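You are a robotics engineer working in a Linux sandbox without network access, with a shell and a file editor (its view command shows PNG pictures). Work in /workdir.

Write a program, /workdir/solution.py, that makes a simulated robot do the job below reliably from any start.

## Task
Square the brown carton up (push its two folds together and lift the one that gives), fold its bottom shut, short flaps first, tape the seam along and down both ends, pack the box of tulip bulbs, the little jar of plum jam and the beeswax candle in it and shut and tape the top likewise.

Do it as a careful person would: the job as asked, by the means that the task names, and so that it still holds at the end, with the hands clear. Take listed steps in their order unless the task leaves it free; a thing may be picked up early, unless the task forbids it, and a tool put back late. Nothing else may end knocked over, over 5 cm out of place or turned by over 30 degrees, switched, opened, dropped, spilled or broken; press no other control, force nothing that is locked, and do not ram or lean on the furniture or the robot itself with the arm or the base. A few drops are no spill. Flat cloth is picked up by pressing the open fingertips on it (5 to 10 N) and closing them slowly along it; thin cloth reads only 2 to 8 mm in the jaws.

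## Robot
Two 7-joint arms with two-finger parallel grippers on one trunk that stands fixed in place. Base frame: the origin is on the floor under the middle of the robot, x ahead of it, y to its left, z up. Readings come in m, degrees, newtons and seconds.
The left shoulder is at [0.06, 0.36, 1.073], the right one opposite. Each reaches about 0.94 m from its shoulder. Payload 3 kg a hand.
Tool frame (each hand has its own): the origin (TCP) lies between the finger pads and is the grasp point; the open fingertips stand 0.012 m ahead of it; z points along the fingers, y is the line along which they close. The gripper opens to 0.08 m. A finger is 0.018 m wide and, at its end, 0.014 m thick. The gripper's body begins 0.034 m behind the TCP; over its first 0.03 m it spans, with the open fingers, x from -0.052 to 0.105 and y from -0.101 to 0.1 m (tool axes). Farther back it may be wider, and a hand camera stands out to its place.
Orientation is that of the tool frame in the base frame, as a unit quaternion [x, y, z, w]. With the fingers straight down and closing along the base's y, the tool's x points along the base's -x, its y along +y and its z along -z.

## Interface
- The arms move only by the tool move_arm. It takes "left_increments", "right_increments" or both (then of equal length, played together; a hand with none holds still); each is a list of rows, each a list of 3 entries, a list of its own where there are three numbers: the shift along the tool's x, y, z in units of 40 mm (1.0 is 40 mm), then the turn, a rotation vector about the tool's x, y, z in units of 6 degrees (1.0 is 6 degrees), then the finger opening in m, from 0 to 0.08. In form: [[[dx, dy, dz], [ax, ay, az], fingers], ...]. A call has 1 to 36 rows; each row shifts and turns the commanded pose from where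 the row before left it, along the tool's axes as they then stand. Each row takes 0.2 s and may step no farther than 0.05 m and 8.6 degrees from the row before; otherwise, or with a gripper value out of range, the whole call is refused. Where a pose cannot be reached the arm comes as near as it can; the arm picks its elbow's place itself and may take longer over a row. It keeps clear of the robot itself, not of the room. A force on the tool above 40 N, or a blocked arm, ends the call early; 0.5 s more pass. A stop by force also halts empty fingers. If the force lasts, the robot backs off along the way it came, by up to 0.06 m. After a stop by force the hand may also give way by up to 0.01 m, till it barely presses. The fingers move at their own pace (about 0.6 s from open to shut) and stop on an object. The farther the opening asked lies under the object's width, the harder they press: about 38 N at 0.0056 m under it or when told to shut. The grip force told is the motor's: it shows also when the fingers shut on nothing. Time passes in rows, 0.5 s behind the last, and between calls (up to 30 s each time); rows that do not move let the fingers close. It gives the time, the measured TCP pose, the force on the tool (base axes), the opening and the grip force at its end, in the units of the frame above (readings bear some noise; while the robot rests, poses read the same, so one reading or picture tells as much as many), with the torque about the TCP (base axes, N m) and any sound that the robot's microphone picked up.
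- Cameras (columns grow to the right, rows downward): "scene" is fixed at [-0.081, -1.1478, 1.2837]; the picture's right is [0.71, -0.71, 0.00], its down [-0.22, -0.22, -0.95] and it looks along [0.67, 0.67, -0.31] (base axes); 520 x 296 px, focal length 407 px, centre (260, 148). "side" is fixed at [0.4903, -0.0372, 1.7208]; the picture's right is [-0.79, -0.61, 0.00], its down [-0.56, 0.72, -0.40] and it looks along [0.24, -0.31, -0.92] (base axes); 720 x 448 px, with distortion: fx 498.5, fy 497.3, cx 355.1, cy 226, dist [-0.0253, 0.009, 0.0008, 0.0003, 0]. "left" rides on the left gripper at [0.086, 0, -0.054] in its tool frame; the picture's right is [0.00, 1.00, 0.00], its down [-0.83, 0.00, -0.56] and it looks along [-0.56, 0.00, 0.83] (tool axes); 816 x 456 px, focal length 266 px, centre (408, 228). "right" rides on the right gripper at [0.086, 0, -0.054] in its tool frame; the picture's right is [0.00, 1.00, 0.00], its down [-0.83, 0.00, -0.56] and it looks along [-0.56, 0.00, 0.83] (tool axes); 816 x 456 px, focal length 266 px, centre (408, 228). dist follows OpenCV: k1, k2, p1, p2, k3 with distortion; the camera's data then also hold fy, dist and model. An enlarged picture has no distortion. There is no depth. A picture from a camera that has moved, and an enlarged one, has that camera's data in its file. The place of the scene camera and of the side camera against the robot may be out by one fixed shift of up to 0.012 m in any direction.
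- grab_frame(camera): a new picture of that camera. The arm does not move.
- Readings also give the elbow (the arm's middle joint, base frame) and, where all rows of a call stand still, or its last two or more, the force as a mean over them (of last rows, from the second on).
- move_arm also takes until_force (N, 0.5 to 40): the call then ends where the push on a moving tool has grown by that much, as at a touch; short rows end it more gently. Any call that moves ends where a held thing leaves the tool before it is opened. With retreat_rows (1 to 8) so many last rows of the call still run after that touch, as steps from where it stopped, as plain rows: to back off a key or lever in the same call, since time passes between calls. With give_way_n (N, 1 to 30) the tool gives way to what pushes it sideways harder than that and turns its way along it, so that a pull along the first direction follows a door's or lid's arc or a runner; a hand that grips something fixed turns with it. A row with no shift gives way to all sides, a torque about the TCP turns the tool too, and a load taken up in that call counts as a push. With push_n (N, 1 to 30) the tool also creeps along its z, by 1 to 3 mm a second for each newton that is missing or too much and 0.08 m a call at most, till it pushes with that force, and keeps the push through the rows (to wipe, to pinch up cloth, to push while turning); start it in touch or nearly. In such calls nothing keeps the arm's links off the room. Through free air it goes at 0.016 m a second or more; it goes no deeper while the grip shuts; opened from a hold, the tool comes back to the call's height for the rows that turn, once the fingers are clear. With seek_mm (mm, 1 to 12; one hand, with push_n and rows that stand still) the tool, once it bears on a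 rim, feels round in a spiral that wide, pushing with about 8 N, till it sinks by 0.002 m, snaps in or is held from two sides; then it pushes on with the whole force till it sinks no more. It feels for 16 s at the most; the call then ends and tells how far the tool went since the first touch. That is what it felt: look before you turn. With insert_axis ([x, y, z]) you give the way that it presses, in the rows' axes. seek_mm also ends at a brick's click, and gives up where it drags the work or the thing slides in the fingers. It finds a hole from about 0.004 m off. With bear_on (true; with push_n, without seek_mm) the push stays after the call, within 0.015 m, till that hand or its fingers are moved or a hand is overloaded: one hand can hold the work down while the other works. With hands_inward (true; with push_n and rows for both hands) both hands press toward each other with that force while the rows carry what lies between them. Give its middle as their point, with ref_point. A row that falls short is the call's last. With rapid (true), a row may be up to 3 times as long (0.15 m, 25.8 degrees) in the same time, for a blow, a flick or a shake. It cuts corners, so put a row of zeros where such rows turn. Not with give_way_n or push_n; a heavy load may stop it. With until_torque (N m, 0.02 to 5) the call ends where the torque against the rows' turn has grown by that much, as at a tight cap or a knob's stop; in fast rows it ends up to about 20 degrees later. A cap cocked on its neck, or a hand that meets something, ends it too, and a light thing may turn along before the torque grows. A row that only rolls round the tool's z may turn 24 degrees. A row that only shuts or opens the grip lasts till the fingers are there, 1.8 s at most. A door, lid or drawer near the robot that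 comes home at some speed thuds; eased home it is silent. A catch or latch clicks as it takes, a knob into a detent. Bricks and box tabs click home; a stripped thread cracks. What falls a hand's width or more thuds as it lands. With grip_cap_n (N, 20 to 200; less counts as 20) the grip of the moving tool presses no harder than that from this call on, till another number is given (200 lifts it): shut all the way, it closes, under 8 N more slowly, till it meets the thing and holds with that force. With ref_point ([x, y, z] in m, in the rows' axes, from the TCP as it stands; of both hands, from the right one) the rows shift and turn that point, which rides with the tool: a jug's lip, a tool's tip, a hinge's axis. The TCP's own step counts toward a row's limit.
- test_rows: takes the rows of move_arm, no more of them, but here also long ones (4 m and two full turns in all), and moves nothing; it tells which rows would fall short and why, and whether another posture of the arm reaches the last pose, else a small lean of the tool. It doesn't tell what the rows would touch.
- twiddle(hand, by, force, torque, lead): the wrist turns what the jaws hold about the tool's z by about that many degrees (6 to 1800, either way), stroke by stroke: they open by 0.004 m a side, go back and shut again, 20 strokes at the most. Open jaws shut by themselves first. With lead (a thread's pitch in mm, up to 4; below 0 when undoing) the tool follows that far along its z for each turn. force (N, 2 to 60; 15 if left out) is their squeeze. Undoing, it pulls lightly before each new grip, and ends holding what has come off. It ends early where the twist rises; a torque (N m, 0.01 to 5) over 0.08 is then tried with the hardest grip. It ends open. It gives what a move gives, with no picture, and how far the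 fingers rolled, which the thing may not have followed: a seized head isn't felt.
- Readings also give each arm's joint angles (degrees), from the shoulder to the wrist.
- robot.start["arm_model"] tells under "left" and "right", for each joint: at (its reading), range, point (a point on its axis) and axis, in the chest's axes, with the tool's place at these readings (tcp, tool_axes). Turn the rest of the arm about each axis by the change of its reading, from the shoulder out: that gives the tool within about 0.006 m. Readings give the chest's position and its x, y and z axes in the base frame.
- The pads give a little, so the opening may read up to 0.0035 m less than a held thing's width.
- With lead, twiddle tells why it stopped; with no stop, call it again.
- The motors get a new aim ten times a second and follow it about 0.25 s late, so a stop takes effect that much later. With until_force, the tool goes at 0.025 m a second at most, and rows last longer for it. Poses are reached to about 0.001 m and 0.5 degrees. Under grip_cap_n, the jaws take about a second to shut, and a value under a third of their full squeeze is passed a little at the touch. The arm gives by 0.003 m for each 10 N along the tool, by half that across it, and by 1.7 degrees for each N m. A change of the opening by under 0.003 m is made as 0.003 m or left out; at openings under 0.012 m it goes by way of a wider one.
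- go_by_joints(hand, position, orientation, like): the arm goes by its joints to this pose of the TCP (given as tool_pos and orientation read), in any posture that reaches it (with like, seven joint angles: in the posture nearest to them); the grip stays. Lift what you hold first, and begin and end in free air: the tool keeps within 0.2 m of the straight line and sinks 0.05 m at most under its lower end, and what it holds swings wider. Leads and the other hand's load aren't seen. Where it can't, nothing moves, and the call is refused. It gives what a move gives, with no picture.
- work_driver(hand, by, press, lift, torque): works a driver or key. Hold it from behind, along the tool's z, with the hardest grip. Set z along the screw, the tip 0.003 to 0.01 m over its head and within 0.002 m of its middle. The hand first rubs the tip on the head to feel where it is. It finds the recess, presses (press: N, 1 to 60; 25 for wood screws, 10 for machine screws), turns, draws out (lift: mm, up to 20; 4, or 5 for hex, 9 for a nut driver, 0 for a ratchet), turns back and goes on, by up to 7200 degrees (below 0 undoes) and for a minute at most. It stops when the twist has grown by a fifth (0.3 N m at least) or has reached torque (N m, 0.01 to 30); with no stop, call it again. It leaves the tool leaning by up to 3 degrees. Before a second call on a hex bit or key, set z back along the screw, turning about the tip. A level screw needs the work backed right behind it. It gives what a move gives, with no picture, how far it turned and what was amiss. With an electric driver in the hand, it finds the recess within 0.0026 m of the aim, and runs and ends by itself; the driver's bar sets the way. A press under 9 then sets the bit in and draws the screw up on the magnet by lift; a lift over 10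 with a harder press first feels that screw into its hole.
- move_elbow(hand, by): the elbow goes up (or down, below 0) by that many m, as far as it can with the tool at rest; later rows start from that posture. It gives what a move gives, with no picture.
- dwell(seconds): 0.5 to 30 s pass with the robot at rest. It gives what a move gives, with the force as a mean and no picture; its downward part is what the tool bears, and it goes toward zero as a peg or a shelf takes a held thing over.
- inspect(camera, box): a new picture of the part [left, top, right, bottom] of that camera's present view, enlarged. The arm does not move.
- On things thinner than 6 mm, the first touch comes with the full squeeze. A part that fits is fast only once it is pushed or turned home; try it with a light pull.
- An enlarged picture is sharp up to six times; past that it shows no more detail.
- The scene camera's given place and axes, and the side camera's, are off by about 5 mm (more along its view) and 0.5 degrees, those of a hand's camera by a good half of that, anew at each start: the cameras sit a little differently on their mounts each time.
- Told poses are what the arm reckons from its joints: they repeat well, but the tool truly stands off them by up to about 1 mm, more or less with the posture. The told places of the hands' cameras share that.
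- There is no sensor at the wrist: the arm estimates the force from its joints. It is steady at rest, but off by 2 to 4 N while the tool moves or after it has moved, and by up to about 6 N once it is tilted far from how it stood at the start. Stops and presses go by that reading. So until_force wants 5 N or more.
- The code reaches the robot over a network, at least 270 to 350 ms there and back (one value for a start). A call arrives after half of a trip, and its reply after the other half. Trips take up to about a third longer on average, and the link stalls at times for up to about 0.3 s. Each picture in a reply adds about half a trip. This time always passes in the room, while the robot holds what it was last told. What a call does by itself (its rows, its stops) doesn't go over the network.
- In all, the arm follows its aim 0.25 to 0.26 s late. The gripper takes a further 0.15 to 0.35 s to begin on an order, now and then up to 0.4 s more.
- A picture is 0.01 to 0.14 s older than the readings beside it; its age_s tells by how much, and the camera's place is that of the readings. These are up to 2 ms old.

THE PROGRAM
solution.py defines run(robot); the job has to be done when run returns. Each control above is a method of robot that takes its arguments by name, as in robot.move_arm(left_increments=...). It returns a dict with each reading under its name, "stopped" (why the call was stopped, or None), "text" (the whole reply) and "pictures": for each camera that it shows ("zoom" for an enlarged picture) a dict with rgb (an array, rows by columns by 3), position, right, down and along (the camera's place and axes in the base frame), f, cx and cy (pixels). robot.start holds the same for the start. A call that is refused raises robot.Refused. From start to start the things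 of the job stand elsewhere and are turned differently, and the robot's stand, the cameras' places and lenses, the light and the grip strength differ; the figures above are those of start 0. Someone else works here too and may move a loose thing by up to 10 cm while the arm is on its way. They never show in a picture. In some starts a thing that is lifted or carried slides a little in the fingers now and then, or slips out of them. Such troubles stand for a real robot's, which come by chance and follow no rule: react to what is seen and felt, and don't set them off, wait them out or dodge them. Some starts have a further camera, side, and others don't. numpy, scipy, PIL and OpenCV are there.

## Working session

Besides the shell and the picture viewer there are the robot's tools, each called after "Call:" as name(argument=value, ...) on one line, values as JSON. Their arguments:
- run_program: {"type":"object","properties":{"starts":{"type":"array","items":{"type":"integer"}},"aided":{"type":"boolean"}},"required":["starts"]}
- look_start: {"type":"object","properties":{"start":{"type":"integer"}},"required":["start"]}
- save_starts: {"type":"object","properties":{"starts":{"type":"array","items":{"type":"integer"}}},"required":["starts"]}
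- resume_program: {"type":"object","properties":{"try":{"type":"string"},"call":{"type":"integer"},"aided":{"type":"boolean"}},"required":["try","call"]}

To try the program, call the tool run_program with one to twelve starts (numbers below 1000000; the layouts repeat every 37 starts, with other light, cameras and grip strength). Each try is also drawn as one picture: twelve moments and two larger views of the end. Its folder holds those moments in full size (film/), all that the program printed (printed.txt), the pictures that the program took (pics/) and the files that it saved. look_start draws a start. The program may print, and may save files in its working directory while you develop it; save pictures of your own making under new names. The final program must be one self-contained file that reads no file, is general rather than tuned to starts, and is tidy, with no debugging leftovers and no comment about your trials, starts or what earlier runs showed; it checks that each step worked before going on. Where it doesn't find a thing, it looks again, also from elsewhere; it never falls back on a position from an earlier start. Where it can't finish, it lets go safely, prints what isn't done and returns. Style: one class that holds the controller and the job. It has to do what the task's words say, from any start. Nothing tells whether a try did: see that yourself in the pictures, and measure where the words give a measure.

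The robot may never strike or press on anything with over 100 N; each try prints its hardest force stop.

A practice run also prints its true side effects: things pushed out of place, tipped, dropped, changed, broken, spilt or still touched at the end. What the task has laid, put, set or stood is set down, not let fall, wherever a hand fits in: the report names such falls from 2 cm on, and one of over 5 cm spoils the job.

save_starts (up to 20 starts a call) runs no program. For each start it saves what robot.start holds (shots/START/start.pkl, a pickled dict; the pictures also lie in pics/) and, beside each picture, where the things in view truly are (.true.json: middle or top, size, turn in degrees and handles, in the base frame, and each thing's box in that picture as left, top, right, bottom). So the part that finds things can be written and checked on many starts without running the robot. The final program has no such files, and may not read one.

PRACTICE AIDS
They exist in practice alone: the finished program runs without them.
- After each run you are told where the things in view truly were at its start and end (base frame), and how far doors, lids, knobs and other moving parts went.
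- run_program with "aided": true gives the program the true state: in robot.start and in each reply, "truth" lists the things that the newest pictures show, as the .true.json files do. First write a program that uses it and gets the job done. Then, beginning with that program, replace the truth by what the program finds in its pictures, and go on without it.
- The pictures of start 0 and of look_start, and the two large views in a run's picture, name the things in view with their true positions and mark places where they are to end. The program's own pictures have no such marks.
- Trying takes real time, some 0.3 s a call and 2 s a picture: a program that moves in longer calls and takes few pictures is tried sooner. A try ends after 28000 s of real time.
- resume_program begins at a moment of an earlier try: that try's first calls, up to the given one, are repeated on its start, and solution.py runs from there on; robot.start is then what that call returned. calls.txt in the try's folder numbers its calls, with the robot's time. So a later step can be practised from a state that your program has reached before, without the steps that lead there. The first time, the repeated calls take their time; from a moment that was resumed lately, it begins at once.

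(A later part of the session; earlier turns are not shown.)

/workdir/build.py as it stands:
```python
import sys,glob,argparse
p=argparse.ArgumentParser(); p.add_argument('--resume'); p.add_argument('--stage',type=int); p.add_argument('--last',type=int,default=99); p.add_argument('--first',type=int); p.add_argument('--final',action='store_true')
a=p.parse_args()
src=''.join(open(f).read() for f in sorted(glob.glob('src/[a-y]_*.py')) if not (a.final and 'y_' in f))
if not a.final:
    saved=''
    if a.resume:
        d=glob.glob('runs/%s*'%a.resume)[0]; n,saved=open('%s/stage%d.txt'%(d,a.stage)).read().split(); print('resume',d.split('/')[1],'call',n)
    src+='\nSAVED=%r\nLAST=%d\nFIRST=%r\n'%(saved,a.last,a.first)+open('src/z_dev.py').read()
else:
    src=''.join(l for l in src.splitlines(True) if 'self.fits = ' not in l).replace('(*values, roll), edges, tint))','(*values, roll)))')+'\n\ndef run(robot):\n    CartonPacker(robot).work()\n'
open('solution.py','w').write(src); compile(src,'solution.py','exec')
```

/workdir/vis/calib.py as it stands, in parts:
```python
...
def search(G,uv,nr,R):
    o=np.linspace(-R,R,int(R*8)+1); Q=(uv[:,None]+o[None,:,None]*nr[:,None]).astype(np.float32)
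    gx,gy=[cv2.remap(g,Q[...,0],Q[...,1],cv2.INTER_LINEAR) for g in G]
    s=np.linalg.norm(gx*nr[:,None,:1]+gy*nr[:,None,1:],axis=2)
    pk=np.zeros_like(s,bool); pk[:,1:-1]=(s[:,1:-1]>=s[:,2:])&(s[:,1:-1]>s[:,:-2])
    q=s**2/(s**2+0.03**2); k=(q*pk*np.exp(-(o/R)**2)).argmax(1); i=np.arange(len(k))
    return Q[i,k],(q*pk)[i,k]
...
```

```bash
cd /workdir; ls runs | tail -30; cat vis/t_room.py; cat vis/r122.py; cat craft.py; cat lc; cat fl; cat src/z_dev.py
```

```text
094_start108
094_start109
094_start110
094_start111
096_start102
097_start102
098_start102
099_start104
100_start100
100_start101
100_start102
100_start103
100_start104
100_start105
101_start100
102_start100
103_start100
104_start105
105_start112
105_start113
105_start114
105_start115
105_start116
105_start117
105_start118
105_start119
105_start120
105_start121
105_start122
105_start123
from off import *
import pickle,sys,types
from multiprocessing import Pool
L=pickle.load(open('layouts.pkl','rb')); start=pickle.load(open('../shots/0/start.pkl','rb'))
def outline(foot,yaw,shape):
    a,n,r,_=shape; t=np.radians(np.arange(0,360,3)); d=np.c_[np.cos(t),np.sin(t)]
    p=d*r if r==a else d/np.max(np.abs(d)/[a,n],axis=1,keepdims=True)
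    return foot+np.c_[p,0*t]@S.turn(S.UP,yaw).T
def one(job):
    s,seed=job; rng=np.random.default_rng(seed); T={k:np.array(v)+(seed>0)*rng.normal(0,[.003,.003,1]) for k,v in L[s].items()}
    o=S.CartonPacker(types.SimpleNamespace(start=start)); P=lambda v:np.array([v[0],v[1],.77])
    o.middle,o.yaw=P(T['carton']),T['carton'][2]; o.things={k:(P(v),v[2]) for k,v in T.items() if k!='carton'}
    out='%2d/%d'%(s,seed); t0=time.process_time()
    for name in (S.TULIPS,S.CANDLE,S.JAR):
        _,hn,_,h=o.shape(name)
        if o.things[name][0][1]+hn<=S.WORK_EDGE-h: continue
        _,tw,pitch=o.best_grasp(name,*o.things[name],(8,28,-8),0.02)
        foot,yaw=o.free_spot(name,pitch,0.02); o.things[name]=foot,yaw; R=outline(foot,yaw,o.shape(name))
        c=min(S.block_distance(R,o.middle+(S.FLAT_PLACE-o.middle)*p,o.yaw,(0.17,0.119,0,0.01)).min() for p in np.linspace(0,1,9))
        pose=o.grasp_pose(name,foot,yaw,pitch,0.02,2*hn+0.014)
        out+=' | (%3.0f %4.0f %3.0f) card%3.0f oth%3.0f e%.1f'%(foot[0]*1000,foot[1]*1000,yaw,c*1000,o.clearance(R,name).min()*1000,o.ease(name,pose))
    out+=' | gun%.1f'%o.ease(S.GUN,o.grasp_pose(S.GUN,*o.things[S.GUN]))
    o.middle,o.yaw,o.rim=S.WORK_PLACE,S.TAPE_YAW,S.RIM_UPRIGHT; out+=' pack'
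    for name in S.PACKING: out+=' %.1f'%o.best_grasp(name,*o.things[name],[S.PACKING[name][4]],S.PACKING[name][5])[0]; del o.things[name]
    return out+' cpu%.1f'%(time.process_time()-t0)
if __name__=='__main__':
    for l in Pool(4).map(one,[(s,k) for s in sorted(L) for k in range(int(sys.argv[1]))]): print(l)
from raw import *
r=Raw(); r.run='105_start122'
r.at(3); r.calibrate('left'); r.at(4); r.calibrate('right')
ims=[]
for n in (45,57):
    r.middle=np.array([0.7033,-0.3436,0.77]); r.yaw=-93.1; r.wall=2.2
    v=r.view(n); V=[v]; known=r.carton_values()
    print(r.fit_carton(V,[known]+S.slide(V,r.carton_figure,known,0.11,range(-27,28,3),2,0.008),False)); b,f,q,l=r.fits; print(b); [print(np.round(x*[1000,1000,1,1],1),round(a,2),round(c)) for x,a,c in zip(f,q,l)]
    ims+=[np.hstack([v.rgb,overlay(v,S.outline(v,r.carton_figure,f[b],0.016),1,im=v.rgb.copy())])]
Image.fromarray(np.vstack(ims)).save('../tmp/v.png')
"""writes a stage file for an unaided run: craft.py RUN CALL STAGE 'python lines on o'"""
import sys,glob,pickle,base64,types,os
sys.path.insert(0,'/workdir/vis'); os.chdir('/workdir/vis')
from raw import *
os.chdir('/workdir')
run,call,stage=sys.argv[1],int(sys.argv[2]),int(sys.argv[3]); start=pickle.load(open('shots/%s/start.pkl'%run.split('start')[1],'rb'))
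o=S.CartonPacker(types.SimpleNamespace(start=start)); r=Raw(); r.run=run
for h in S.HANDS:
    n=min(k for k in (int(f.split('/')[-1].split('_')[0]) for f in glob.glob('runs/%s/pics/*_%s.json'%(run,h))) if k>0)
    r.at(n); r.mount[h]=o.mount[h]; r.calibrate(h); o.mount[h]=r.mount[h]
env=dict(S.__dict__,o=o,P=lambda x,y:np.array([x,y,0.77])); exec(sys.argv[4],env)
keep={k:v for k,v in o.__dict__.items() if k not in('robot','views')}; keep['state']={k:v for k,v in start.items() if k not in('pictures','truth','arm_model')}
keep.update(calls=call,T={},tag='',first=stage,fresh=True)
open('runs/%s/stage%d.txt'%(run,stage),'w').write('%d %s'%(call,base64.b64encode(pickle.dumps(keep)).decode()))
#!/bin/bash
# lc [run-glob|-] [from-regex] [max lines] [width]: compact log
cd /workdir; if [ -z "$1" ] || [ "$1" = "-" ]; then ds=$(ls -d runs/* | tail -1); else ds=$(ls -d runs/$1); fi
for d in $ds; do echo $d $(date +%H:%M); sed -n "/${2:-.}/,\$p" $d/log.txt | grep -v '   err\| t-1 ' | sed 's/ >> .*//;s/approached as far as the arm can: //;s/ (1 is at the shoulder)//;s/h([-0-9 ]*)//;s/(right hand): the //;s/; the commanded pose.*TXT/ /;s/; the commanded pose[a-z ]*//;s/ cpu.*//;s/force on the tool changed by as much as was asked[a-z; ]*/touch /' | head -${3:-60} | cut -c1-${4:-170}; done
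#!/bin/bash
# fl rundir-prefix [B] [max]: context of first failures
cd /workdir; for d in $(ls -d runs/$1*); do echo "== $d $(grep '^===' $d/log.txt | tail -1) G:$(grep -o ' G[0-9]* ' $d/log.txt | sort | uniq -c | sort -rn | head -1 | awk '{print $2}')"; grep -v '   err' $d/log.txt | sed 's/ >> .*//;s/approached as far as the arm can: //;s/ (1 is at the shoulder)//;s/h([-0-9 ]*)//;s/; the commanded pose is now th//' | grep -E -m${3:-3} -B${2:-1} 'FAILED|JUMP|MOVED|GOBY' | cut -c1-${4:-220}; done


# ======================= development harness =======================
import json, pickle, base64, traceback, time
class Proxy:
    def __init__(s, robot, dev): s.r = robot; s.d = dev; s.start = robot.start; s.Refused = robot.Refused
    def __getattr__(s, name):
        def call(**kw):
            r = getattr(s.r, name)(**kw); s.d.note(name, kw, r); return r
        return call
TN = {TULIPS: "box of tulip bulbs", JAR: "little jar of plum jam", CANDLE: "beeswax candle", GUN: "teal tape gun"}
class Dev(CartonPacker):
    def __init__(s, robot):
        s.f = open("log.txt", "w"); s.pf = open("looks.jsonl", "w"); s.calls = 0; s.T = {}; s.tag = ""; s.first = 0; s.t0 = time.time()
        s.seen(robot.start)
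        if SAVED:
            s.__dict__.update(pickle.loads(base64.b64decode(SAVED))); s.robot = Proxy(robot, s)
            if FIRST is not None: s.first = FIRST
            if "left_tool_pos" in robot.start: s.state = robot.start
            if s.__dict__.pop("fresh", 0): s.aim = {h: (*s.pose(h), OPEN) for h in HANDS}; s.view_carton(); s.survey()
        else: CartonPacker.__init__(s, Proxy(robot, s))
    def out(s, *a): print(*a, file=s.f, flush=True)
    def seen(s, r):
        tr = r.get("truth") or []
        s.now = {t["name"]: t for t in (tr["things"] if isinstance(tr, dict) else tr)}; s.T.update(s.now)
    def summary(s):
        T = s.now; o = ""
        if "brown carton" in T: t = T["brown carton"]; o += "(%s) y%s t%s " % (" ".join("%.0f" % (1000 * x) for x in t["centre"]), t["yaw"], t["tilt"])
        g = lambda n: "%.0f" % T["brown carton " + n]["now"] if "brown carton " + n in T else "?"
        o += "w" + (g("left wall") if g("left wall") != "?" else g("right wall"))
        e = "top" if s.rim == RIM_UPRIGHT else "bottom"
        return o + " " + e[0] + "[" + " ".join(g("%s %s flap" % (k, e)) for k in ("left", "right", "front", "back")) + "]"
    def note(s, name, kw, r):
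        s.calls += 1; before = dict(s.T); s.seen(r)
        for k, t in s.now.items():
            if k in before and "centre" in t and k != TN.get(s.held) and "carton " not in k and (k != "brown carton" or name != "move_arm" or "swing" in [f.name for f in traceback.extract_stack()]):
                d = np.linalg.norm(np.array(t["centre"]) - before[k]["centre"])
                if d > 0.012: s.out("JUMP", k, before[k]["centre"], before[k].get("yaw"), t["centre"], t.get("yaw"), t.get("tilt"))
        who = [f.name for f in traceback.extract_stack()[:-2] if f.name not in ("call", "play", "move", "run", "work", "<lambda>", "<module>", "go", "_run_code", "_run_module_as_main", "hover", "look", "<listcomp>")][-2:]
        f = lambda v, k, n: " ".join(("%." + str(n) + "f") % (x * k) for x in v)
        o = "#%d t%.0f %s" % (s.calls, r.get("t", -1), ">".join(who))
        if name == "move_arm":
            for h in HANDS:
                if h + "_increments" in kw: o += " |%s p(%s) F(%s) g%.1f" % (h[0].upper(), f(r[h + "_tool_pos"], 1000, 0), f(r[h + "_wrist_force"], 1, 0), 1000 * r[h + "_finger_gap"])
            if r["stopped"]: o += " STOP " + str(r["stopped"])[11:90]
            ex = [l for l in r["text"].split("\n") if l and not l.startswith(("left_", "right_", "t:", "chest", "stopped in", "stops so far")) and "joints allow" not in l and "mean" not in l]
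            if ex: o += " TXT " + " / ".join(ex)[:200]
            if s.held and TN[s.held] in s.now:
                t = s.now[TN[s.held]]; Rm = Rotation.from_quat(r["right_orientation"]).as_matrix(); P = np.array(r["right_tool_pos"])
                o += " HELD(%s)" % f(Rm.T @ (np.array(t["centre"]) - P), 1000, 0) + ("h(%s)" % f(Rm.T @ (np.array(t["handles"][0]) - P), 1000, 0) if "handles" in t else "") + "t%s G%.0f T(%s)" % (t["tilt"], r["right_gripper_force"], f(Rm.T @ r["right_torque"], 1, 2))
            if s.now: o += " >> " + s.summary()
        elif kw.get("camera"):
            h = kw.get("camera")
            print(json.dumps(dict(n=s.calls, who=who, cam=h, truth=s.now, rim=s.rim, held=s.held, flaps=s.flaps, middle=None if s.middle is None else s.middle.tolist(), yaw=s.yaw, wall=getattr(s, "wall", None),
                  things={k: [v[0].tolist(), float(v[1])] for k, v in s.things.items()}, tool=[s.state.get(h + "_tool_pos"), s.state.get(h + "_orientation"), s.state.get(h + "_finger_gap")], mount=s.mount[h].tolist() if h in HANDS else None, rolls=s.rolls,
                  position=np.array(next(iter(r["pictures"].values()))["position"]).tolist())), file=s.pf, flush=True)
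        elif name == "go_by_joints": o += " GOBY %s %s" % (np.round(kw["like"]), r[kw["hand"] + "_joint angles"])
        s.out(o)
    def play(s, path, slack, options):
        try: return CartonPacker.play(s, path, slack, options)
        finally:
            for h, poses in path.items():
                p, R = s.pose(h); e = p - poses[-1][0]; t = angle_between(R, poses[-1][1])
                if len(poses) > 1 and poses[-1] is poses[-2]: s.out("   err", h, np.round(e * 1000, 1), "%.2f deg" % t, s.state[h + "_joint angles"])
    def let_go(s):
        s.out("FAILED (see printed)", s.state["left_joint angles"], s.state["right_joint angles"]); s.robot.grab_frame(camera="scene"); CartonPacker.let_go(s)
    def go(s):
        steps = s.steps()
        for i in range(s.first, min(len(steps), LAST)):
            s.first = i
            keep = {k: v for k, v in s.__dict__.items() if k not in ("f", "pf", "robot", "t0", "now") and k not in SKIP}
            keep["state"] = {k: v for k, v in s.state.items() if k not in ("pictures", "truth", "arm_model")}
            open("stage%d.txt" % i, "w").write("%d %s" % (s.calls, base64.b64encode(pickle.dumps(keep)).decode()))
            s.out("=== stage", i, steps[i][0], "call", s.calls, "real %.0f" % (time.time() - s.t0))
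            if not s.attempt(*steps[i]): s.out("GAVE UP"); s.let_go(); return
        s.out("=== end", s.calls)
        s.travel(*map(s.rest_pose, HANDS))
    def true_carton(s):
        T, rim = s.T, s.rim
        try:
            if rim is None:
                y = T["brown carton inside"]["yaw"]; ax = T["brown carton front bottom flap"]["axis"]; y += wrap(np.degrees(np.arctan2(ax[1], ax[0])) - y, 180) / 2
                m = np.array([*T["brown carton"]["centre"][:2], 0.77]) + 0.07 * heading(y)
                return np.array([m[0], m[1], y, (s.now.get("brown carton left wall") or T["brown carton right wall"])["now"]])
            F = [T["brown carton %s %s flap" % (k, "top" if rim < 0.12 else "bottom")] for k in ("left", "right", "front", "back")]
            P = np.array([t["pivot"] for t in F]); m = P.mean(0); d = P[1] - P[0]
            y = s.yaw + wrap(np.degrees(np.arctan2(d[1], d[0])) - s.yaw, 180); d = P[3] - P[2]; w = (np.degrees(np.arctan2(d[1], d[0])) - y) % 180
            fl = {int(round((np.degrees(np.arctan2(*(p - m)[1::-1])) - y) / 90) % 4) * 90: t["now"] for t, p in zip(F, P)}
            return np.array([m[0], m[1], y, w] + [fl[k] for k in FLAPS])
        except KeyError: return None
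    def fit_carton(s, views, guesses, bent):
        t0 = time.process_time(); ok = CartonPacker.fit_carton(s, views, guesses, bent); best, fits, q, length = s.fits
        v = fits[best]; t = s.true_carton() if s.yaw is not None else None; f = lambda v: " ".join("%.0f" % x for x in v)
        o = "SEE carton %s best%d q%.2f L%.0f (%s) %.1f w%.0f [%s]" % (ok, best, q[best], length[best], f(v[:2] * 1000), v[2], v[3], f(v[4:]))
        if t is not None:
            e = v - t; e[2] = wrap(e[2]); bad = np.linalg.norm(e[:2]) > 0.004 or abs(e[2]) > 2 or abs(e[3]) > 5 or (len(e) > 4 and np.abs(e[4:]).max() > 12)
            o += " ERR(%.1f %.1f) %.1f w%.1f [%s]%s" % (e[0] * 1000, e[1] * 1000, e[2], e[3], f(e[4:]), " BAD" * int(bad))
        s.out(o + " cpu%.1f" % (time.process_time() - t0)); return ok
    def fit_thing(s, name, views, feet, *a):
        t0 = time.process_time(); fit = CartonPacker.fit_thing(s, name, views, feet, *a); o = "SEE %s" % name
        if fit:
            b = max(s.fits); o += " (%.0f %.0f) %.1f tip%d e%.2f t%.2f" % (fit[0] * 1000, fit[1] * 1000, fit[2], fit[3], b[2], b[3]); t = s.T.get(TN[name])
            if t:
                e = np.subtract(fit[:2], t["centre"][:2]); ey = wrap(fit[2] - t["yaw"], 360 if name == GUN else 180) * (name in (GUN, TULIPS))
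                o += " ERR(%.1f %.1f) %.1f tilt%s z%.0f%s" % (e[0] * 1000, e[1] * 1000, ey, t.get("tilt"), t["centre"][2] * 1000 - 770, " BAD" * int(np.linalg.norm(e) > 0.006 or abs(ey) > 5))
        else: t = s.T.get(TN[name], {}); o += " NONE BAD true %s y%s t%s" % (t.get("centre"), t.get("yaw"), t.get("tilt"))
        s.out(o + " cpu%.1f" % (time.process_time() - t0)); return fit
    def tape_shares(s, views):
        r = CartonPacker.tape_shares(s, views); s.out("SEE tape", np.round(r, 2), "BAD" * int(min(r) < 0.6)); return r
    def calibrate(s, hand):
        m = s.mount[hand]; CartonPacker.calibrate(s, hand); s.out("SEE mount", hand, np.round((s.mount[hand] - m) * 1000, 1))
SKIP = ("views", "fits")
def run(robot):
    Dev(robot).go()
```

```bash
cd /workdir; ls runs/105_start112; cat runs/105_start112/printed.txt; sed -n 70,100p runs/105_start112/calls.txt | cut -c1-400
```

```text
calls.txt
film
film.png
pics
printed.txt
solution.py
Trying to stand it bottom up: the carton is not between the hands
Trying to stand it bottom up: the carton is not between the hands
Trying to stand it bottom up: the carton is not between the hands
Trying to stand it bottom up: the carton is not between the hands
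Trying to stand it bottom up: the carton is not between the hands
Trying to stand it bottom up: the carton is not between the hands
Not done: stand it bottom up, fold the short bottom flaps, slide it to the taping place, fold the long bottom flaps, tape the bottom, put the tape gun aside, turn the carton over, spread the top flaps, pack the box of tulip bulbs, pack the jar of plum jam, pack the beeswax candle, fold the short top flaps, fold the long top flaps, tape the top, put the tape gun back
70 177.0 s move_arm
71 178.1 s move_arm
72 180.8 s move_arm
73 182.4 s move_arm
74 184.1 s move_arm
75 185.7 s move_arm
76 189.6 s move_arm
77 191.3 s move_arm
78 191.6 s grab_frame
79 192.2 s grab_frame
80 199.4 s move_arm
81 201.8 s move_arm
82 203.8 s move_arm
83 205.7 s move_arm
84 207.1 s move_arm
85 209.2 s move_arm
86 213.0 s move_arm
87 213.3 s grab_frame
88 213.9 s grab_frame
89 237.9 s move_arm
90 241.9 s move_arm
91 244.2 s move_arm
92 246.2 s move_arm
93 248.1 s move_arm
94 249.6 s move_arm
95 251.6 s move_arm
96 255.5 s move_arm
97 255.9 s grab_frame
98 256.5 s grab_frame
99 281.0 s move_arm
100 285.1 s move_arm
```

```bash
cd /workdir; grep -h "carry" runs/100_start10[0-5]/log.txt | sed 's/ >> .*//' | cut -c1-200 | head -70
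```

```text
#135 t407 stand_bottom_up>carry |L p(681 43 865) F(-3 -1 3) g35.0 |R p(677 -214 865) F(-1 1 3) g35.0
#136 t410 stand_bottom_up>carry |L p(682 31 865) F(-1 7 4) g35.0 |R p(677 -203 864) F(-1 -9 3) g35.0
#137 t411 stand_bottom_up>carry |L p(682 31 894) F(-4 8 1) g35.0 |R p(677 -203 894) F(-3 -8 3) g35.0
#138 t419 stand_bottom_up>carry |L p(634 -16 908) F(-3 7 2) g35.0 |R p(675 -247 910) F(0 -8 3) g34.9
#139 t420 stand_bottom_up>carry |L p(635 -16 909) F(-4 7 2) g35.0 |R p(675 -247 909) F(0 -8 3) g34.9
#140 t423 stand_bottom_up>carry |L p(636 -15 889) F(-3 7 6) g35.0 |R p(676 -246 890) F(0 -7 8) g34.9
#141 t424 stand_bottom_up>carry |L p(629 13 889) F(0 -1 2) g35.0 |R p(680 -276 889) F(-2 -1 2) g35.0
#142 t427 stand_bottom_up>carry |L p(624 42 1090) F(-2 0 1) g35.0 |R p(685 -304 1089) F(-1 1 1) g35.0
#257 t760 turn_over>carry |L p(655 -40 881) F(-2 -1 3) g49.9 |R p(600 -231 881) F(-4 -2 4) g49.6
#258 t762 turn_over>carry |L p(654 -52 881) F(0 9 2) g49.9 |R p(605 -219 881) F(-5 -10 4) g49.8
#259 t763 turn_over>carry |L p(654 -51 902) F(0 8 1) g49.9 |R p(605 -220 902) F(-5 -8 1) g49.8
#260 t772 turn_over>carry |L p(657 -52 930) F(-1 10 2) g49.9 |R p(606 -217 929) F(-3 -10 5) g49.6
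#261 t776 turn_over>carry |L p(661 -51 857) F(-0 9 1) g50.1 |R p(607 -218 857) F(-4 -11 6) g49.6
#262 t778 turn_over>carry |L p(661 -52 834) F(-1 9 3) g50.1 |R p(608 -218 834) F(-4 -12 5) g49.6
#263 t780 turn_over>carry |L p(670 -23 836) F(-2 -1 3) g49.9 |R p(597 -246 835) F(-2 2 1) g49.6
#264 t782 turn_over>carry |L p(679 4 1035) F(-2 -1 4) g49.9 |R p(587 -276 1035) F(-1 0 3) g49.6
#79 t216 stand_bottom_up>carry |L p(673 7 864) F(2 -1 -3) g35.0 |R p(676 -250 864) F(0 -3 2) g34.8
#80 t218 stand_bottom_up>carry |L p(676 -4 864) F(-0 8 -2) g35.0 |R p(676 -239 865) F(0 -10 1) g34.8
#81 t220 stand_bottom_up>carry |L p(675 -4 893) F(0 9 -4) g35.0 |R p(677 -239 895) F(-1 -11 0) g34.8
#82 t228 stand_bottom_up>carry |L p(636 -17 908) F(-2 8 -5) g35.0 |R p(675 -248 909) F(1 -12 0) g34.8
#83 t229 stand_bottom_up>carry |L p(636 -18 908) F(-2 8 -5) g35.0 |R p(675 -248 909) F(1 -11 0) g34.8
#84 t231 stand_bottom_up>carry |L p(637 -18 890) F(0 8 4) g34.8 |R p(675 -249 890) F(2 -12 2) g34.8
#85 t233 stand_bottom_up>carry |L p(629 12 888) F(1 -1 -5) g35.0 |R p(680 -277 890) F(-1 -4 -1) g34.8
#86 t235 stand_bottom_up>carry |L p(625 41 1088) F(1 -2 -4) g35.0 |R p(685 -306 1089) F(0 -4 -0) g34.8
#202 t560 turn_over>carry |L p(654 -43 880) F(1 -2 -2) g50.0 |R p(597 -233 880) F(-1 -2 0) g50.0
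#203 t562 turn_over>carry |L p(653 -54 881) F(5 8 -2) g49.8 |R p(604 -222 882) F(-3 -12 1) g49.8
#204 t564 turn_over>carry |L p(652 -55 903) F(3 10 -4) g50.0 |R p(603 -222 903) F(-2 -12 -0) g49.8
#205 t572 turn_over>carry |L p(658 -54 930) F(4 10 -3) g50.0 |R p(605 -218 930) F(-4 -12 -1) g50.0
#206 t576 turn_over>carry |L p(661 -52 858) F(5 9 -2) g50.0 |R p(607 -218 858) F(-5 -10 1) g50.0
#207 t579 turn_over>carry |L p(661 -52 836) F(2 8 -0) g50.0 |R p(607 -219 835) F(-2 -10 0) g50.0
#208 t580 turn_over>carry |L p(670 -24 837) F(-0 -2 -2) g50.0 |R p(596 -247 836) F(-1 -2 0) g50.0
#209 t582 turn_over>carry |L p(679 5 1036) F(3 -1 -4) g50.0 |R p(587 -274 1036) F(-0 -2 -1) g50.0
#80 t212 stand_bottom_up>carry |L p(674 11 865) F(1 1 2) g35.0 |R p(672 -246 865) F(0 -1 -5) g35.0
#81 t214 stand_bottom_up>carry |L p(676 -2 865) F(1 10 3) g35.0 |R p(673 -237 865) F(1 -7 -1) g35.0
#82 t216 stand_bottom_up>carry |L p(676 -2 894) F(1 9 -0) g35.0 |R p(673 -237 894) F(0 -8 -5) g35.0
#83 t224 stand_bottom_up>carry |L p(636 -16 908) F(0 10 2) g35.0 |R p(675 -247 908) F(3 -9 -3) g35.0
#84 t225 stand_bottom_up>carry |L p(636 -16 908) F(1 9 2) g35.0 |R p(675 -247 908) F(3 -9 -3) g35.0
#85 t227 stand_bottom_up>carry |L p(636 -16 891) F(-2 9 9) g35.0 |R p(676 -247 890) F(2 -8 3) g35.0
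#86 t229 stand_bottom_up>carry |L p(629 12 889) F(0 -1 1) g35.0 |R p(680 -276 888) F(0 2 -3) g35.0
#87 t231 stand_bottom_up>carry |L p(624 42 1089) F(-0 0 2) g35.0 |R p(685 -305 1089) F(-0 -0 -3) g35.0
#203 t557 turn_over>carry |L p(655 -44 880) F(-0 -0 2) g50.2 |R p(599 -234 881) F(-1 -1 -3) g50.2
#204 t560 turn_over>carry |L p(654 -55 880) F(2 9 1) g50.2 |R p(605 -223 881) F(-2 -10 -4) g50.2
#205 t561 turn_over>carry |L p(654 -56 902) F(2 8 -1) g50.2 |R p(604 -223 902) F(-3 -10 -3) g50.2
#206 t569 turn_over>carry |L p(658 -54 931) F(2 9 2) g50.2 |R p(605 -219 930) F(-3 -10 -4) g50.2
#207 t574 turn_over>carry |L p(662 -52 858) F(5 8 3) g50.2 |R p(608 -218 857) F(-4 -9 -3) g50.2
#208 t576 turn_over>carry |L p(662 -52 835) F(4 9 3) g50.2 |R p(607 -218 834) F(-3 -9 -4) g50.2
#209 t578 turn_over>carry |L p(670 -24 836) F(0 -1 3) g50.2 |R p(598 -247 836) F(-1 -1 -2) g50.2
#210 t580 turn_over>carry |L p(679 5 1035) F(1 0 1) g50.2 |R p(587 -276 1036) F(0 -1 -4) g50.2
#79 t211 stand_bottom_up>carry |L p(677 10 865) F(-0 -1 -1) g35.0 |R p(678 -247 865) F(-0 2 -3) g35.0
#80 t213 stand_bottom_up>carry |L p(679 -1 865) F(0 9 -1) g35.0 |R p(678 -236 865) F(-0 -7 -2) g35.1
#81 t214 stand_bottom_up>carry |L p(679 -0 894) F(3 8 -1) g35.0 |R p(678 -236 894) F(2 -7 -3) g35.1
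#82 t222 stand_bottom_up>carry |L p(636 -16 908) F(1 9 -0) g35.0 |R p(675 -248 909) F(2 -8 -2) g35.1
#83 t223 stand_bottom_up>carry |L p(636 -16 908) F(1 9 0) g35.0 |R p(675 -248 909) F(2 -9 -1) g35.1
#84 t225 stand_bottom_up>carry |L p(636 -15 890) F(1 8 4) g35.0 |R p(676 -248 890) F(1 -8 4) g35.0
#85 t227 stand_bottom_up>carry |L p(630 13 889) F(2 -1 -2) g35.0 |R p(680 -276 889) F(1 2 -2) g35.0
#86 t229 stand_bottom_up>carry |L p(624 43 1088) F(3 -0 0) g35.0 |R p(685 -305 1088) F(1 1 -3) g35.0
#204 t552 turn_over>carry |L p(656 -42 882) F(2 -2 -0) g49.8 |R p(601 -232 881) F(-1 1 -2) g50.4
#205 t554 turn_over>carry |L p(656 -52 882) F(5 11 -1) g50.0 |R p(605 -221 881) F(-3 -10 -0) g50.6
#206 t556 turn_over>carry |L p(655 -53 902) F(7 10 -3) g50.0 |R p(604 -221 902) F(-4 -10 -2) g50.6
#207 t564 turn_over>carry |L p(658 -52 929) F(3 10 -3) g50.3 |R p(606 -218 931) F(-2 -8 -1) g50.6
#208 t568 turn_over>carry |L p(660 -52 857) F(3 9 0) g50.3 |R p(608 -220 858) F(-0 -12 -2) g50.7
#209 t571 turn_over>carry |L p(660 -51 834) F(1 9 -1) g50.3 |R p(608 -220 835) F(-0 -10 -3) g50.7
#210 t572 turn_over>carry |L p(669 -24 836) F(0 -2 -1) g49.8 |R p(597 -246 837) F(-0 2 -2) g50.4
#211 t574 turn_over>carry |L p(679 5 1035) F(1 -2 -0) g49.8 |R p(586 -274 1037) F(0 2 -3) g50.4
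#79 t215 stand_bottom_up>carry |L p(672 7 865) F(-2 -1 -7) g35.0 |R p(676 -250 865) F(-1 -3 2) g35.0
#80 t218 stand_bottom_up>carry |L p(674 -5 864) F(0 7 -7) g35.0 |R p(678 -239 865) F(-0 -10 2) g35.0
#81 t219 stand_bottom_up>carry |L p(674 -5 892) F(-2 8 -10) g35.0 |R p(678 -240 894) F(-2 -11 0) g35.0
#82 t227 stand_bottom_up>carry |L p(636 -16 908) F(-1 7 -8) g35.0 |R p(676 -247 909) F(1 -10 1) g34.9
#83 t228 stand_bottom_up>carry |L p(636 -16 908) F(-1 8 -8) g35.0 |R p(676 -247 909) F(1 -10 1) g34.9
#84 t231 stand_bottom_up>carry |L p(637 -16 890) F(-1 9 -1) g34.9 |R p(677 -247 891) F(0 -12 8) g35.1
```

```bash
cd /workdir; python3 build.py --last 4
```

```text
(no output)
```

Call:
run_program(starts=[112], aided=true)

```text
start 112: the program ran to its end; ended at 365 s after 125 calls; force stops 0; side effects: none; picture: runs/106_start112/film.png
truly, at the start (base frame, m): brown carton middle [0.708, -0.217, 0.772], turned -102.0 degrees; box of tulip bulbs middle [0.594, -0.022, 0.791], turned 125.0 degrees; brown carton inside top [0.667, -0.208, 0.843], turned -102.0 degrees; little jar of plum jam middle [0.716, -0.522, 0.804], turned -94.0 degrees; beeswax candle middle [0.737, -0.052, 0.797], turned -83.0 degrees; brown carton back bottom flap middle [0.597, -0.336, 0.781], turned to 0.0 degrees (shut 90.0, open 0.0); brown carton back wall middle [0.679, -0.353, 0.781], turned to 178.0 degrees (shut 90.0, open 0.0); brown carton front bottom flap middle [0.626, -0.199, 0.772], turned to 0.0 degrees (shut 90.0, open 0.0); brown carton left bottom flap middle [0.636, -0.171, 0.778], turned to 0.0 degrees (shut 90.0, open 0.0); brown carton back top flap middle [0.761, -0.371, 0.781], turned to 0.0 degrees (shut 90.0, open 0.0);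 brown carton left wall middle [0.714, -0.187, 0.778], turned to 2.0 degrees (shut 90.0, open 0.0)
truly, at the end (base frame, m): brown carton middle [0.563, -0.147, 0.889], turned -80.0 degrees; box of tulip bulbs middle [0.599, -0.531, 0.791], turned 135.0 degrees; brown carton inside top [0.634, -0.134, 0.931], turned -80.0 degrees; little jar of plum jam middle [0.716, -0.522, 0.804], turned -94.0 degrees; beeswax candle middle [0.57, -0.629, 0.797], turned 157.0 degrees; brown carton right bottom flap middle [0.652, -0.235, 0.969], turned to -0.0 degrees (shut 90.0, open 0.0); brown carton right wall middle [0.652, -0.235, 0.889], turned to 89.5 degrees (shut 90.0, open 0.0); brown carton front bottom flap middle [0.563, -0.147, 0.973], turned to 0.1 degrees (shut 90.0, open 0.0); brown carton left bottom flap middle [0.616, -0.035, 0.969], turned to 0.0 degrees (shut 90.0, open 0.0); brown carton right top flap middle [0.652, -0.235, 0.809], turned to -0.0 degrees (shut 90.0, open 0.0); brown carton back bottom flap middle [0.705, -0.123, 0.973], turned to 0.0 degrees (shut 90.0, open 0.0); brown carton left wall middle [0.616, -0.035, 0.889], turned to 89.5 degrees (shut 90.0, open 0.0); brown carton front top flap middle [0.563, -0.147, 0.805], turned to 0.7 degrees (shut 90.0, open 0.0); brown carton back wall middle [0.705, -0.123, 0.889], turned to 90.5 degrees (shut 90.0, open 0.0)
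truly, parts that move: brown carton back bottom flap turns from 90 (shut) to 0 (open) degrees: 0 at the start, 0 to 0 on the way, 0 at the end; brown carton back wall turns from 90 (shut) to 0 (open) degrees: 178 at the start, 45 to 178 on the way, 90.5 at the end; brown carton front bottom flap turns from 90 (shut) to 0 (open) degrees: 0 at the start, 0 to 0.1 on the way, 0.1 at the end; brown carton left bottom flap turns from 90 (shut) to 0 (open) degrees: 0 at the start, 0 to 0 on the way, 0 at the end; brown carton back top flap turns from 90 (shut) to 0 (open) degrees: 0 at the start, -0.3 to 0.2 on the way, -0.3 at the end; brown carton left wall turns from 90 (shut) to 0 (open) degrees: 2 at the start, 2 to 135 on the way, 89.5 at the end; brown carton left top flap turns from 90 (shut) to 0 (open) degrees: 0 at the start, 0 to 0 on the way, 0 at the end; brown carton right bottom flap turns from 90 (shut) to 0 (open) degrees: -0 at the start, -0 to -0 on the way, -0 at the end
Trying to stand it bottom up: the carton is not between the hands
Trying to stand it bottom up: the carton is not between the hands
Trying to stand it bottom up: the carton is not between the hands
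```

```bash
cd /workdir; grep -E "carry|FAILED|   err" runs/106_start112/log.txt | sed -n '/carry/,$p' | cut -c1-230 | head -70
```

```text
#81 t203 stand_bottom_up>carry |L p(676 10 863) F(-2 -5 -4) g35.0 |R p(674 -248 865) F(2 4 -1) g34.7 >> (676 -117 772) y-90.0 t0 w89 b[0 -0 0 0]
   err left [-0.  -0.3 -1.3] 0.13 deg [-14.2, 54.3, 37.8, 99.1, 83.2, 49.9, -8.0]
   err right [-0.2 -0.2  0.2] 0.33 deg [-13.2, 43.0, 6.1, 105.3, 82.2, 80.7, -8.0]
#82 t205 stand_bottom_up>carry |L p(678 -2 865) F(-2 4 -2) g35.0 |R p(675 -236 865) F(-0 -2 2) g34.6 >> (677 -118 772) y-90.0 t0 w90 b[0 -0 0 0]
   err left [2.2 4.5 0.1] 0.13 deg [-13.0, 54.8, 38.0, 97.9, 83.5, 48.9, -7.7]
   err right [ 0.8 -4.2  0.1] 0.42 deg [-12.6, 43.2, 6.8, 105.2, 83.1, 80.0, -7.9]
FAILED (see printed) [-13.0, 54.8, 38.0, 97.9, 83.5, 48.9, -7.7] [-12.6, 43.2, 6.8, 105.2, 83.1, 80.0, -7.9]
   err right [0.  0.1 0. ] 0.00 deg [-12.6, 43.2, 6.8, 105.2, 83.1, 80.0, -7.9]
   err left [-2.2 -4.6  0.9] 0.47 deg [10.7, 14.4, 31.5, 97.7, -8.0, 69.7, 44.4]
   err right [ 0.3  3.6 -0.3] 0.43 deg [-16.8, -6.8, -0.9, 122.2, 0.1, 64.6, -18.1]
   err left [0.4 0.1 0. ] 0.40 deg [-3.7, -28.7, 11.2, 142.4, 5.6, 66.2, 3.7]
   err left [0.7 0.2 1.2] 0.16 deg [2.7, 28.4, 12.0, 107.8, 95.2, 66.6, 3.3]
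   err right [ 0.4 -0.7 -1.4] 0.30 deg [-18.2, 28.0, 6.9, 108.5, 78.6, 85.9, 3.6]
#92 t244 stand_bottom_up>carry |L p(676 9 864) F(-1 -6 -4) g35.5 |R p(676 -247 865) F(0 5 -0) g34.7 >> (676 -118 772) y-90.0 t0 w89 b[0 -0 0 0]
   err left [ 0.1 -0.5 -0.2] 0.16 deg [5.5, 46.7, 13.4, 99.4, 98.5, 63.8, -8.1]
   err right [-0.6  0.7  0.4] 0.32 deg [-15.3, 43.6, 8.6, 104.5, 80.4, 79.8, -7.3]
#93 t246 stand_bottom_up>carry |L p(677 -2 864) F(-1 1 -3) g35.5 |R p(677 -237 864) F(1 -0 0) g34.8 >> (677 -120 772) y-90.0 t0 w90 b[0 -0 0 0]
   err left [ 1.3  4.1 -0.3] 0.42 deg [6.2, 47.4, 13.8, 98.3, 99.0, 62.9, -8.3]
   err right [ 1.1 -4.7 -0.6] 0.26 deg [-14.8, 44.0, 9.2, 104.2, 81.0, 79.3, -7.5]
FAILED (see printed) [6.2, 47.4, 13.8, 98.3, 99.0, 62.9, -8.3] [-14.8, 44.0, 9.2, 104.2, 81.0, 79.3, -7.5]
   err right [0. 0. 0.] 0.00 deg [-14.8, 44.0, 9.2, 104.2, 81.0, 79.3, -7.5]
   err left [-0.5 -3.2  1.3] 0.28 deg [28.3, 13.1, 11.5, 97.2, -2.5, 69.9, 40.3]
   err right [0.4 4.1 1.3] 0.34 deg [-19.2, -6.8, 1.6, 121.9, 0.1, 65.1, -17.8]
   err left [-0.9 -0.3 -0.8] 0.11 deg [16.0, -28.6, -6.5, 142.9, -3.4, 65.5, 11.7]
   err left [ 0.5  0.6 -0.6] 0.32 deg [18.3, 27.5, -5.7, 109.1, 101.7, 72.5, 3.2]
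   err right [ 0.4 -1.2  0. ] 0.11 deg [-20.1, 28.7, 9.0, 107.3, 76.9, 86.2, 4.1]
#103 t287 stand_bottom_up>carry |L p(673 9 865) F(-2 -6 -2) g35.6 |R p(677 -248 865) F(1 5 -1) g35.0 >> (675 -120 772) y-90.0 t0 w89 b[0 -0 0 0]
   err left [-0.1  0.4  0.1] 0.32 deg [19.8, 45.1, -3.5, 101.0, 107.5, 71.9, -7.2]
   err right [0.1 1.2 0.4] 0.18 deg [-16.9, 44.3, 10.4, 103.6, 78.5, 79.6, -7.0]
#104 t289 stand_bottom_up>carry |L p(674 -4 864) F(-2 1 -3) g35.5 |R p(677 -238 864) F(2 -2 0) g35.0 >> (676 -123 772) y-90.0 t0 w92 b[0 -0 0 0]
   err left [ 1.1  4.3 -0.1] 0.63 deg [20.4, 45.6, -2.7, 100.0, 108.4, 70.6, -6.4]
   err right [ 0.3 -4.8 -0.3] 0.28 deg [-16.3, 44.2, 10.9, 104.1, 79.5, 78.4, -7.2]
FAILED (see printed) [20.4, 45.6, -2.7, 100.0, 108.4, 70.6, -6.4] [-16.3, 44.2, 10.9, 104.1, 79.5, 78.4, -7.2]
   err right [0. 0. 0.] 0.00 deg [-16.3, 44.2, 10.9, 104.1, 79.5, 78.4, -7.2]
   err left [-2.3 -4.   0.4] 0.47 deg [44.2, 12.6, -5.7, 97.9, 1.1, 69.3, 38.3]
   err right [-0.3  3.5 -0.6] 0.36 deg [-19.5, -6.8, 1.6, 122.1, 0.6, 64.9, -18.2]
   err left [ 1.9  1.  -1. ] 0.50 deg [30.9, -29.7, -20.0, 142.2, -10.3, 66.4, 17.1]
   err left [ 0.   0.8 -1.6] 0.24 deg [33.3, 29.6, -22.6, 108.8, 106.5, 78.3, 4.8]
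   err right [-0.2 -0.4 -1.5] 0.12 deg [-20.5, 28.2, 8.9, 108.2, 77.1, 85.8, 3.6]
#114 t331 stand_bottom_up>carry |L p(674 4 865) F(-2 -4 -3) g35.4 |R p(675 -253 865) F(2 4 -0) g35.0 >> (674 -123 772) y-90.0 t0 w89 b[0 -0 0 0]
   err left [0.5 0.3 0.2] 0.24 deg [31.6, 47.0, -17.1, 100.7, 114.1, 78.7, -4.4]
   err right [0.1 0.5 0.8] 0.07 deg [-17.4, 44.0, 10.3, 104.2, 78.7, 79.7, -7.2]
#115 t333 stand_bottom_up>carry |L p(674 -8 864) F(-2 4 -2) g35.5 |R p(676 -242 864) F(-0 -3 1) g35.2 >> (675 -126 772) y-90.0 t0 w90 b[0 -0 0 0]
   err left [ 0.3  4.2 -0.2] 0.35 deg [33.3, 47.6, -17.8, 99.8, 115.6, 78.3, -4.4]
   err right [ 1.2 -4.4 -0.2] 0.21 deg [-16.7, 44.0, 10.8, 104.4, 79.7, 78.5, -7.4]
#116 t334 stand_bottom_up>carry |L p(674 -8 893) F(-0 3 -4) g35.5 |R p(676 -242 893) F(0 -3 -2) g35.2 >> (675 -126 800) y-90.0 t0 w91 b[0 -0 0 0]
#117 t343 stand_bottom_up>carry |L p(635 -16 908) F(-3 5 -2) g35.4 |R p(676 -246 908) F(2 -4 -1) g35.0 >> (564 -147 909) y-80.0 t90 w90 b[0 -0 0 0]
#118 t344 stand_bottom_up>carry |L p(635 -16 908) F(-2 4 -3) g35.4 |R p(675 -246 908) F(2 -4 -1) g35.0 >> (563 -147 908) y-80.0 t90 w90 b[0 -0 0 0]
   err left [ 0.2  4.1 -0.9] 0.22 deg [29.4, 38.8, -11.7, 107.1, 108.9, 77.9, 85.6]
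   err right [ 1.6 -4.2 -1.4] 0.39 deg [-12.8, 50.5, 5.7, 84.8, 63.2, 100.4, 92.3]
#119 t346 stand_bottom_up>carry |L p(636 -16 889) F(-2 4 1) g35.4 |R p(675 -247 888) F(2 -4 0) g35.0 >> (564 -147 889) y-80.0 t90 w90 b[0 -0 0 0]
   err left [1.  4.  0.5] 0.27 deg [28.7, 41.3, -11.0, 105.9, 109.5, 78.3, 84.2]
   err right [ 1.4 -4.6 -0.5] 0.36 deg [-12.7, 53.0, 5.7, 83.5, 62.9, 100.0, 91.2]
#120 t348 stand_bottom_up>carry |L p(628 13 889) F(-1 -5 -4) g35.4 |R p(680 -275 889) F(1 5 -1) g35.0 >> (563 -147 889) y-80.0 t90 w90 b[0 -0 0 0]
#121 t350 stand_bottom_up>carry |L p(623 42 1089) F(-2 -5 -3) g35.4 |R p(685 -304 1088) F(1 5 -3) g35.0 >> (563 -147 889) y-80.0 t90 w90 b[0 -0 0 0]
   err left [-0.8 -1.1  0.1] 0.26 deg [43.3, 19.3, -11.3, 87.7, 3.8, 73.2, -48.6]
   err right [-0.4  0.7 -1.1] 0.14 deg [-9.6, 8.9, 20.2, 102.7, -3.3, 69.1, -88.6]
   err left [0.8 0.5 0.8] 0.28 deg [27.3, -29.4, -16.7, 142.3, -8.7, 66.5, 16.0]
   err right [-0.1  0.5  0.2] 0.20 deg [-21.6, -12.1, 6.9, 127.6, 1.8, 64.3, -15.7]
```

```bash
cd /workdir; python3 - <<'E'
import glob,re,numpy as np
rows=[]
for f in sorted(glob.glob('runs/0[89]*/log.txt')+glob.glob('runs/10*/log.txt')):
    L=open(f).read().split('\n'); k=0; last=None
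    for i,l in enumerate(L):
        m=re.match(r'#\d+ t\d+ (\w+)>carry \|L p\(([^)]*)\).*\|R p\(([^)]*)\)',l)
        if not m: continue
        if m.group(1)!=last: k=0
        last=m.group(1); k+=1
        if i+2<len(L) and 'err left' in L[i+1] and 'err right' in L[i+2]:
            e=[np.array(re.search(r'\[([^\]]*)\]',L[i+j]).group(1).split(),float) for j in (1,2)]
            d=np.array(m.group(2).split(),float)-np.array(m.group(3).split(),float); d/=np.linalg.norm(d)
            rows.append((m.group(1),k%8,(e[0]-e[1])@d))
import collections
D=collections.defaultdict(list)
for a,k,v in rows: D[a,k].append(v)
for k,v in sorted(D.items()): print(k,len(v),np.round([min(v),np.median(v),max(v)],1))
E
cd vis; OMP_NUM_THREADS=1 python3 t_room.py 1
```

```text
('put_straight', 1) 9 [-1.6 -0.5  0.3]
('put_straight', 2) 9 [ 9.7 10.9 11.6]
('put_straight', 4) 9 [10.1 10.8 11.7]
('put_straight', 5) 9 [ 9.4 10.7 11.4]
('stand_bottom_up', 0) 1 [8.6 8.6 8.6]
('stand_bottom_up', 1) 39 [-2.1 -0.4  1.1]
('stand_bottom_up', 2) 39 [ 7.4  8.9 10.4]
('stand_bottom_up', 3) 2 [-1.2  3.6  8.4]
('stand_bottom_up', 4) 2 [8.6 8.7 8.8]
('stand_bottom_up', 5) 39 [-0.8  8.9 10.3]
('stand_bottom_up', 6) 39 [ 7.3  8.8 10.3]
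('stand_bottom_up', 7) 1 [-0.2 -0.2 -0.2]
('turn_over', 1) 34 [-1.6 -0.3  1. ]
('turn_over', 2) 34 [ 9.6 10.9 12.4]
('turn_over', 5) 34 [ 9.5 10.9 12.4]
('turn_over', 6) 34 [ 9.7 11.  12.5]
 5/0 | (590 -600 315) card 43 oth 21 e0.1 | (790 -600 315) card 42 oth 42 e0.1 | gun0.0 pack 0.1 0.0 0.0 cpu5.4
 8/0 | (600 -500 180) card 35 oth 27 e0.2 | (790 -530 225) card 58 oth 46 e0.0 | gun0.0 pack 0.3 0.0 0.0 cpu5.5
 9/0 | (580 -590  90) card136 oth 34 e0.1 | (730 -570 135) card 39 oth 33 e0.0 | gun0.0 pack 0.0 0.0 0.0 cpu5.6
10/0 | (580 -510 315) card 39 oth  4 e0.1 | (790 -540 270) card 35 oth 28 e0.0 | gun0.0 pack 0.1 0.0 0.0 cpu5.7
11/0 | (580 -540 315) card -4 oth  9 e0.1 | (660 -540 180) card  5 oth  7 e0.7 | gun0.0 pack 0.1 0.2 0.0 cpu5.6
12/0 | (790 -530 225) card 42 oth 23 e0.1 | (590 -530 225) card 47 oth 43 e0.0 | gun0.0 pack 0.3 0.0 0.0 cpu5.7
13/0 | (600 -550 315) card 25 oth 25 e0.1 | (790 -570  90) card 42 oth 37 e0.2 | gun0.0 pack 0.1 0.0 0.0 cpu5.6
14/0 | (590 -540 315) card 20 oth 23 e0.1 | (790 -540 225) card 46 oth 47 e0.1 | gun0.0 pack 0.1 0.0 0.0 cpu5.7
15/0 | (590 -590 315) card 19 oth 23 e0.1 | (790 -590 225) card 45 oth 45 e0.1 | gun0.0 pack 0.1 0.0 0.0 cpu5.7
18/0 | (600 -510 180) card 37 oth 30 e0.0 | (590 -600 315) card115 oth 29 e0.1 | gun0.0 pack 0.9 0.0 0.0 cpu5.8
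19/0 | (590 -590 315) card 21 oth 19 e0.1 | (790 -590 315) card 47 oth 43 e0.1 | gun0.0 pack 0.1 0.0 0.0 cpu5.8
20/0 | (580 -530 270) card 77 oth 48 e1.5 | (570 -680 180) card187 oth 31 e0.0 | gun0.0 pack 0.6 0.0 0.0 cpu5.8
22/0 | (790 -540 225) card 27 oth 27 e0.1 | (580 -550 180) card 44 oth 47 e0.0 | gun0.0 pack 0.5 0.0 0.0 cpu5.8
23/0 | (610 -530 135) card 73 oth 37 e0.0 | (580 -650 180) card181 oth 40 e0.0 | gun0.0 pack 0.1 0.0 0.0 cpu5.9
24/0 | (590 -540 315) card 18 oth 22 e0.1 | (790 -540 225) card 44 oth 49 e0.1 | gun0.0 pack 0.1 0.0 0.0 cpu5.8
25/0 | (590 -540 180) card 30 oth 44 e0.0 | (580 -640 180) card137 oth 38 e0.0 | gun0.0 pack 0.0 0.0 0.0 cpu5.8
26/0 | (790 -530 225) card 40 oth 32 e0.1 | (580 -520 270) card 65 oth 51 e0.0 | gun0.0 pack 0.3 0.0 0.0 cpu5.9
27/0 | (590 -630 180) card 95 oth 32 e0.0 | (590 -520 180) card 45 oth 42 e0.0 | gun0.0 pack 0.3 0.0 0.0 cpu5.9
28/0 | (590 -520 135) card 34 oth 28 e0.0 | (790 -540 225) card 45 oth 46 e0.1 | gun0.0 pack 0.0 0.0 0.0 cpu5.9
30/0 | (790 -530 225) card 13 oth 24 e0.1 | (580 -540 180) card 98 oth 36 e0.0 | gun0.0 pack 0.3 0.0 0.0 cpu5.8
32/0 | (780 -550 315) card 19 oth 28 e0.1 | (580 -550 315) card 33 oth 31 e0.1 | gun0.0 pack 0.0 0.0 0.0 cpu5.7
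33/0 | (600 -560 135) card 26 oth 32 e0.0 | (790 -580 315) card 87 oth 22 e0.3 | gun0.0 pack 0.0 0.0 0.0 cpu5.7
35/0 | (770 -540 225) card 29 oth 19 e0.0 | (590 -520 315) card 49 oth 37 e0.1 | gun0.0 pack 0.1 0.0 0.0 cpu5.7
36/0 | (790 -530 225) card 25 oth 24 e0.1 | (580 -550  90) card 36 oth 42 e0.1 | gun0.0 pack 0.3 0.0 0.0 cpu5.8
```

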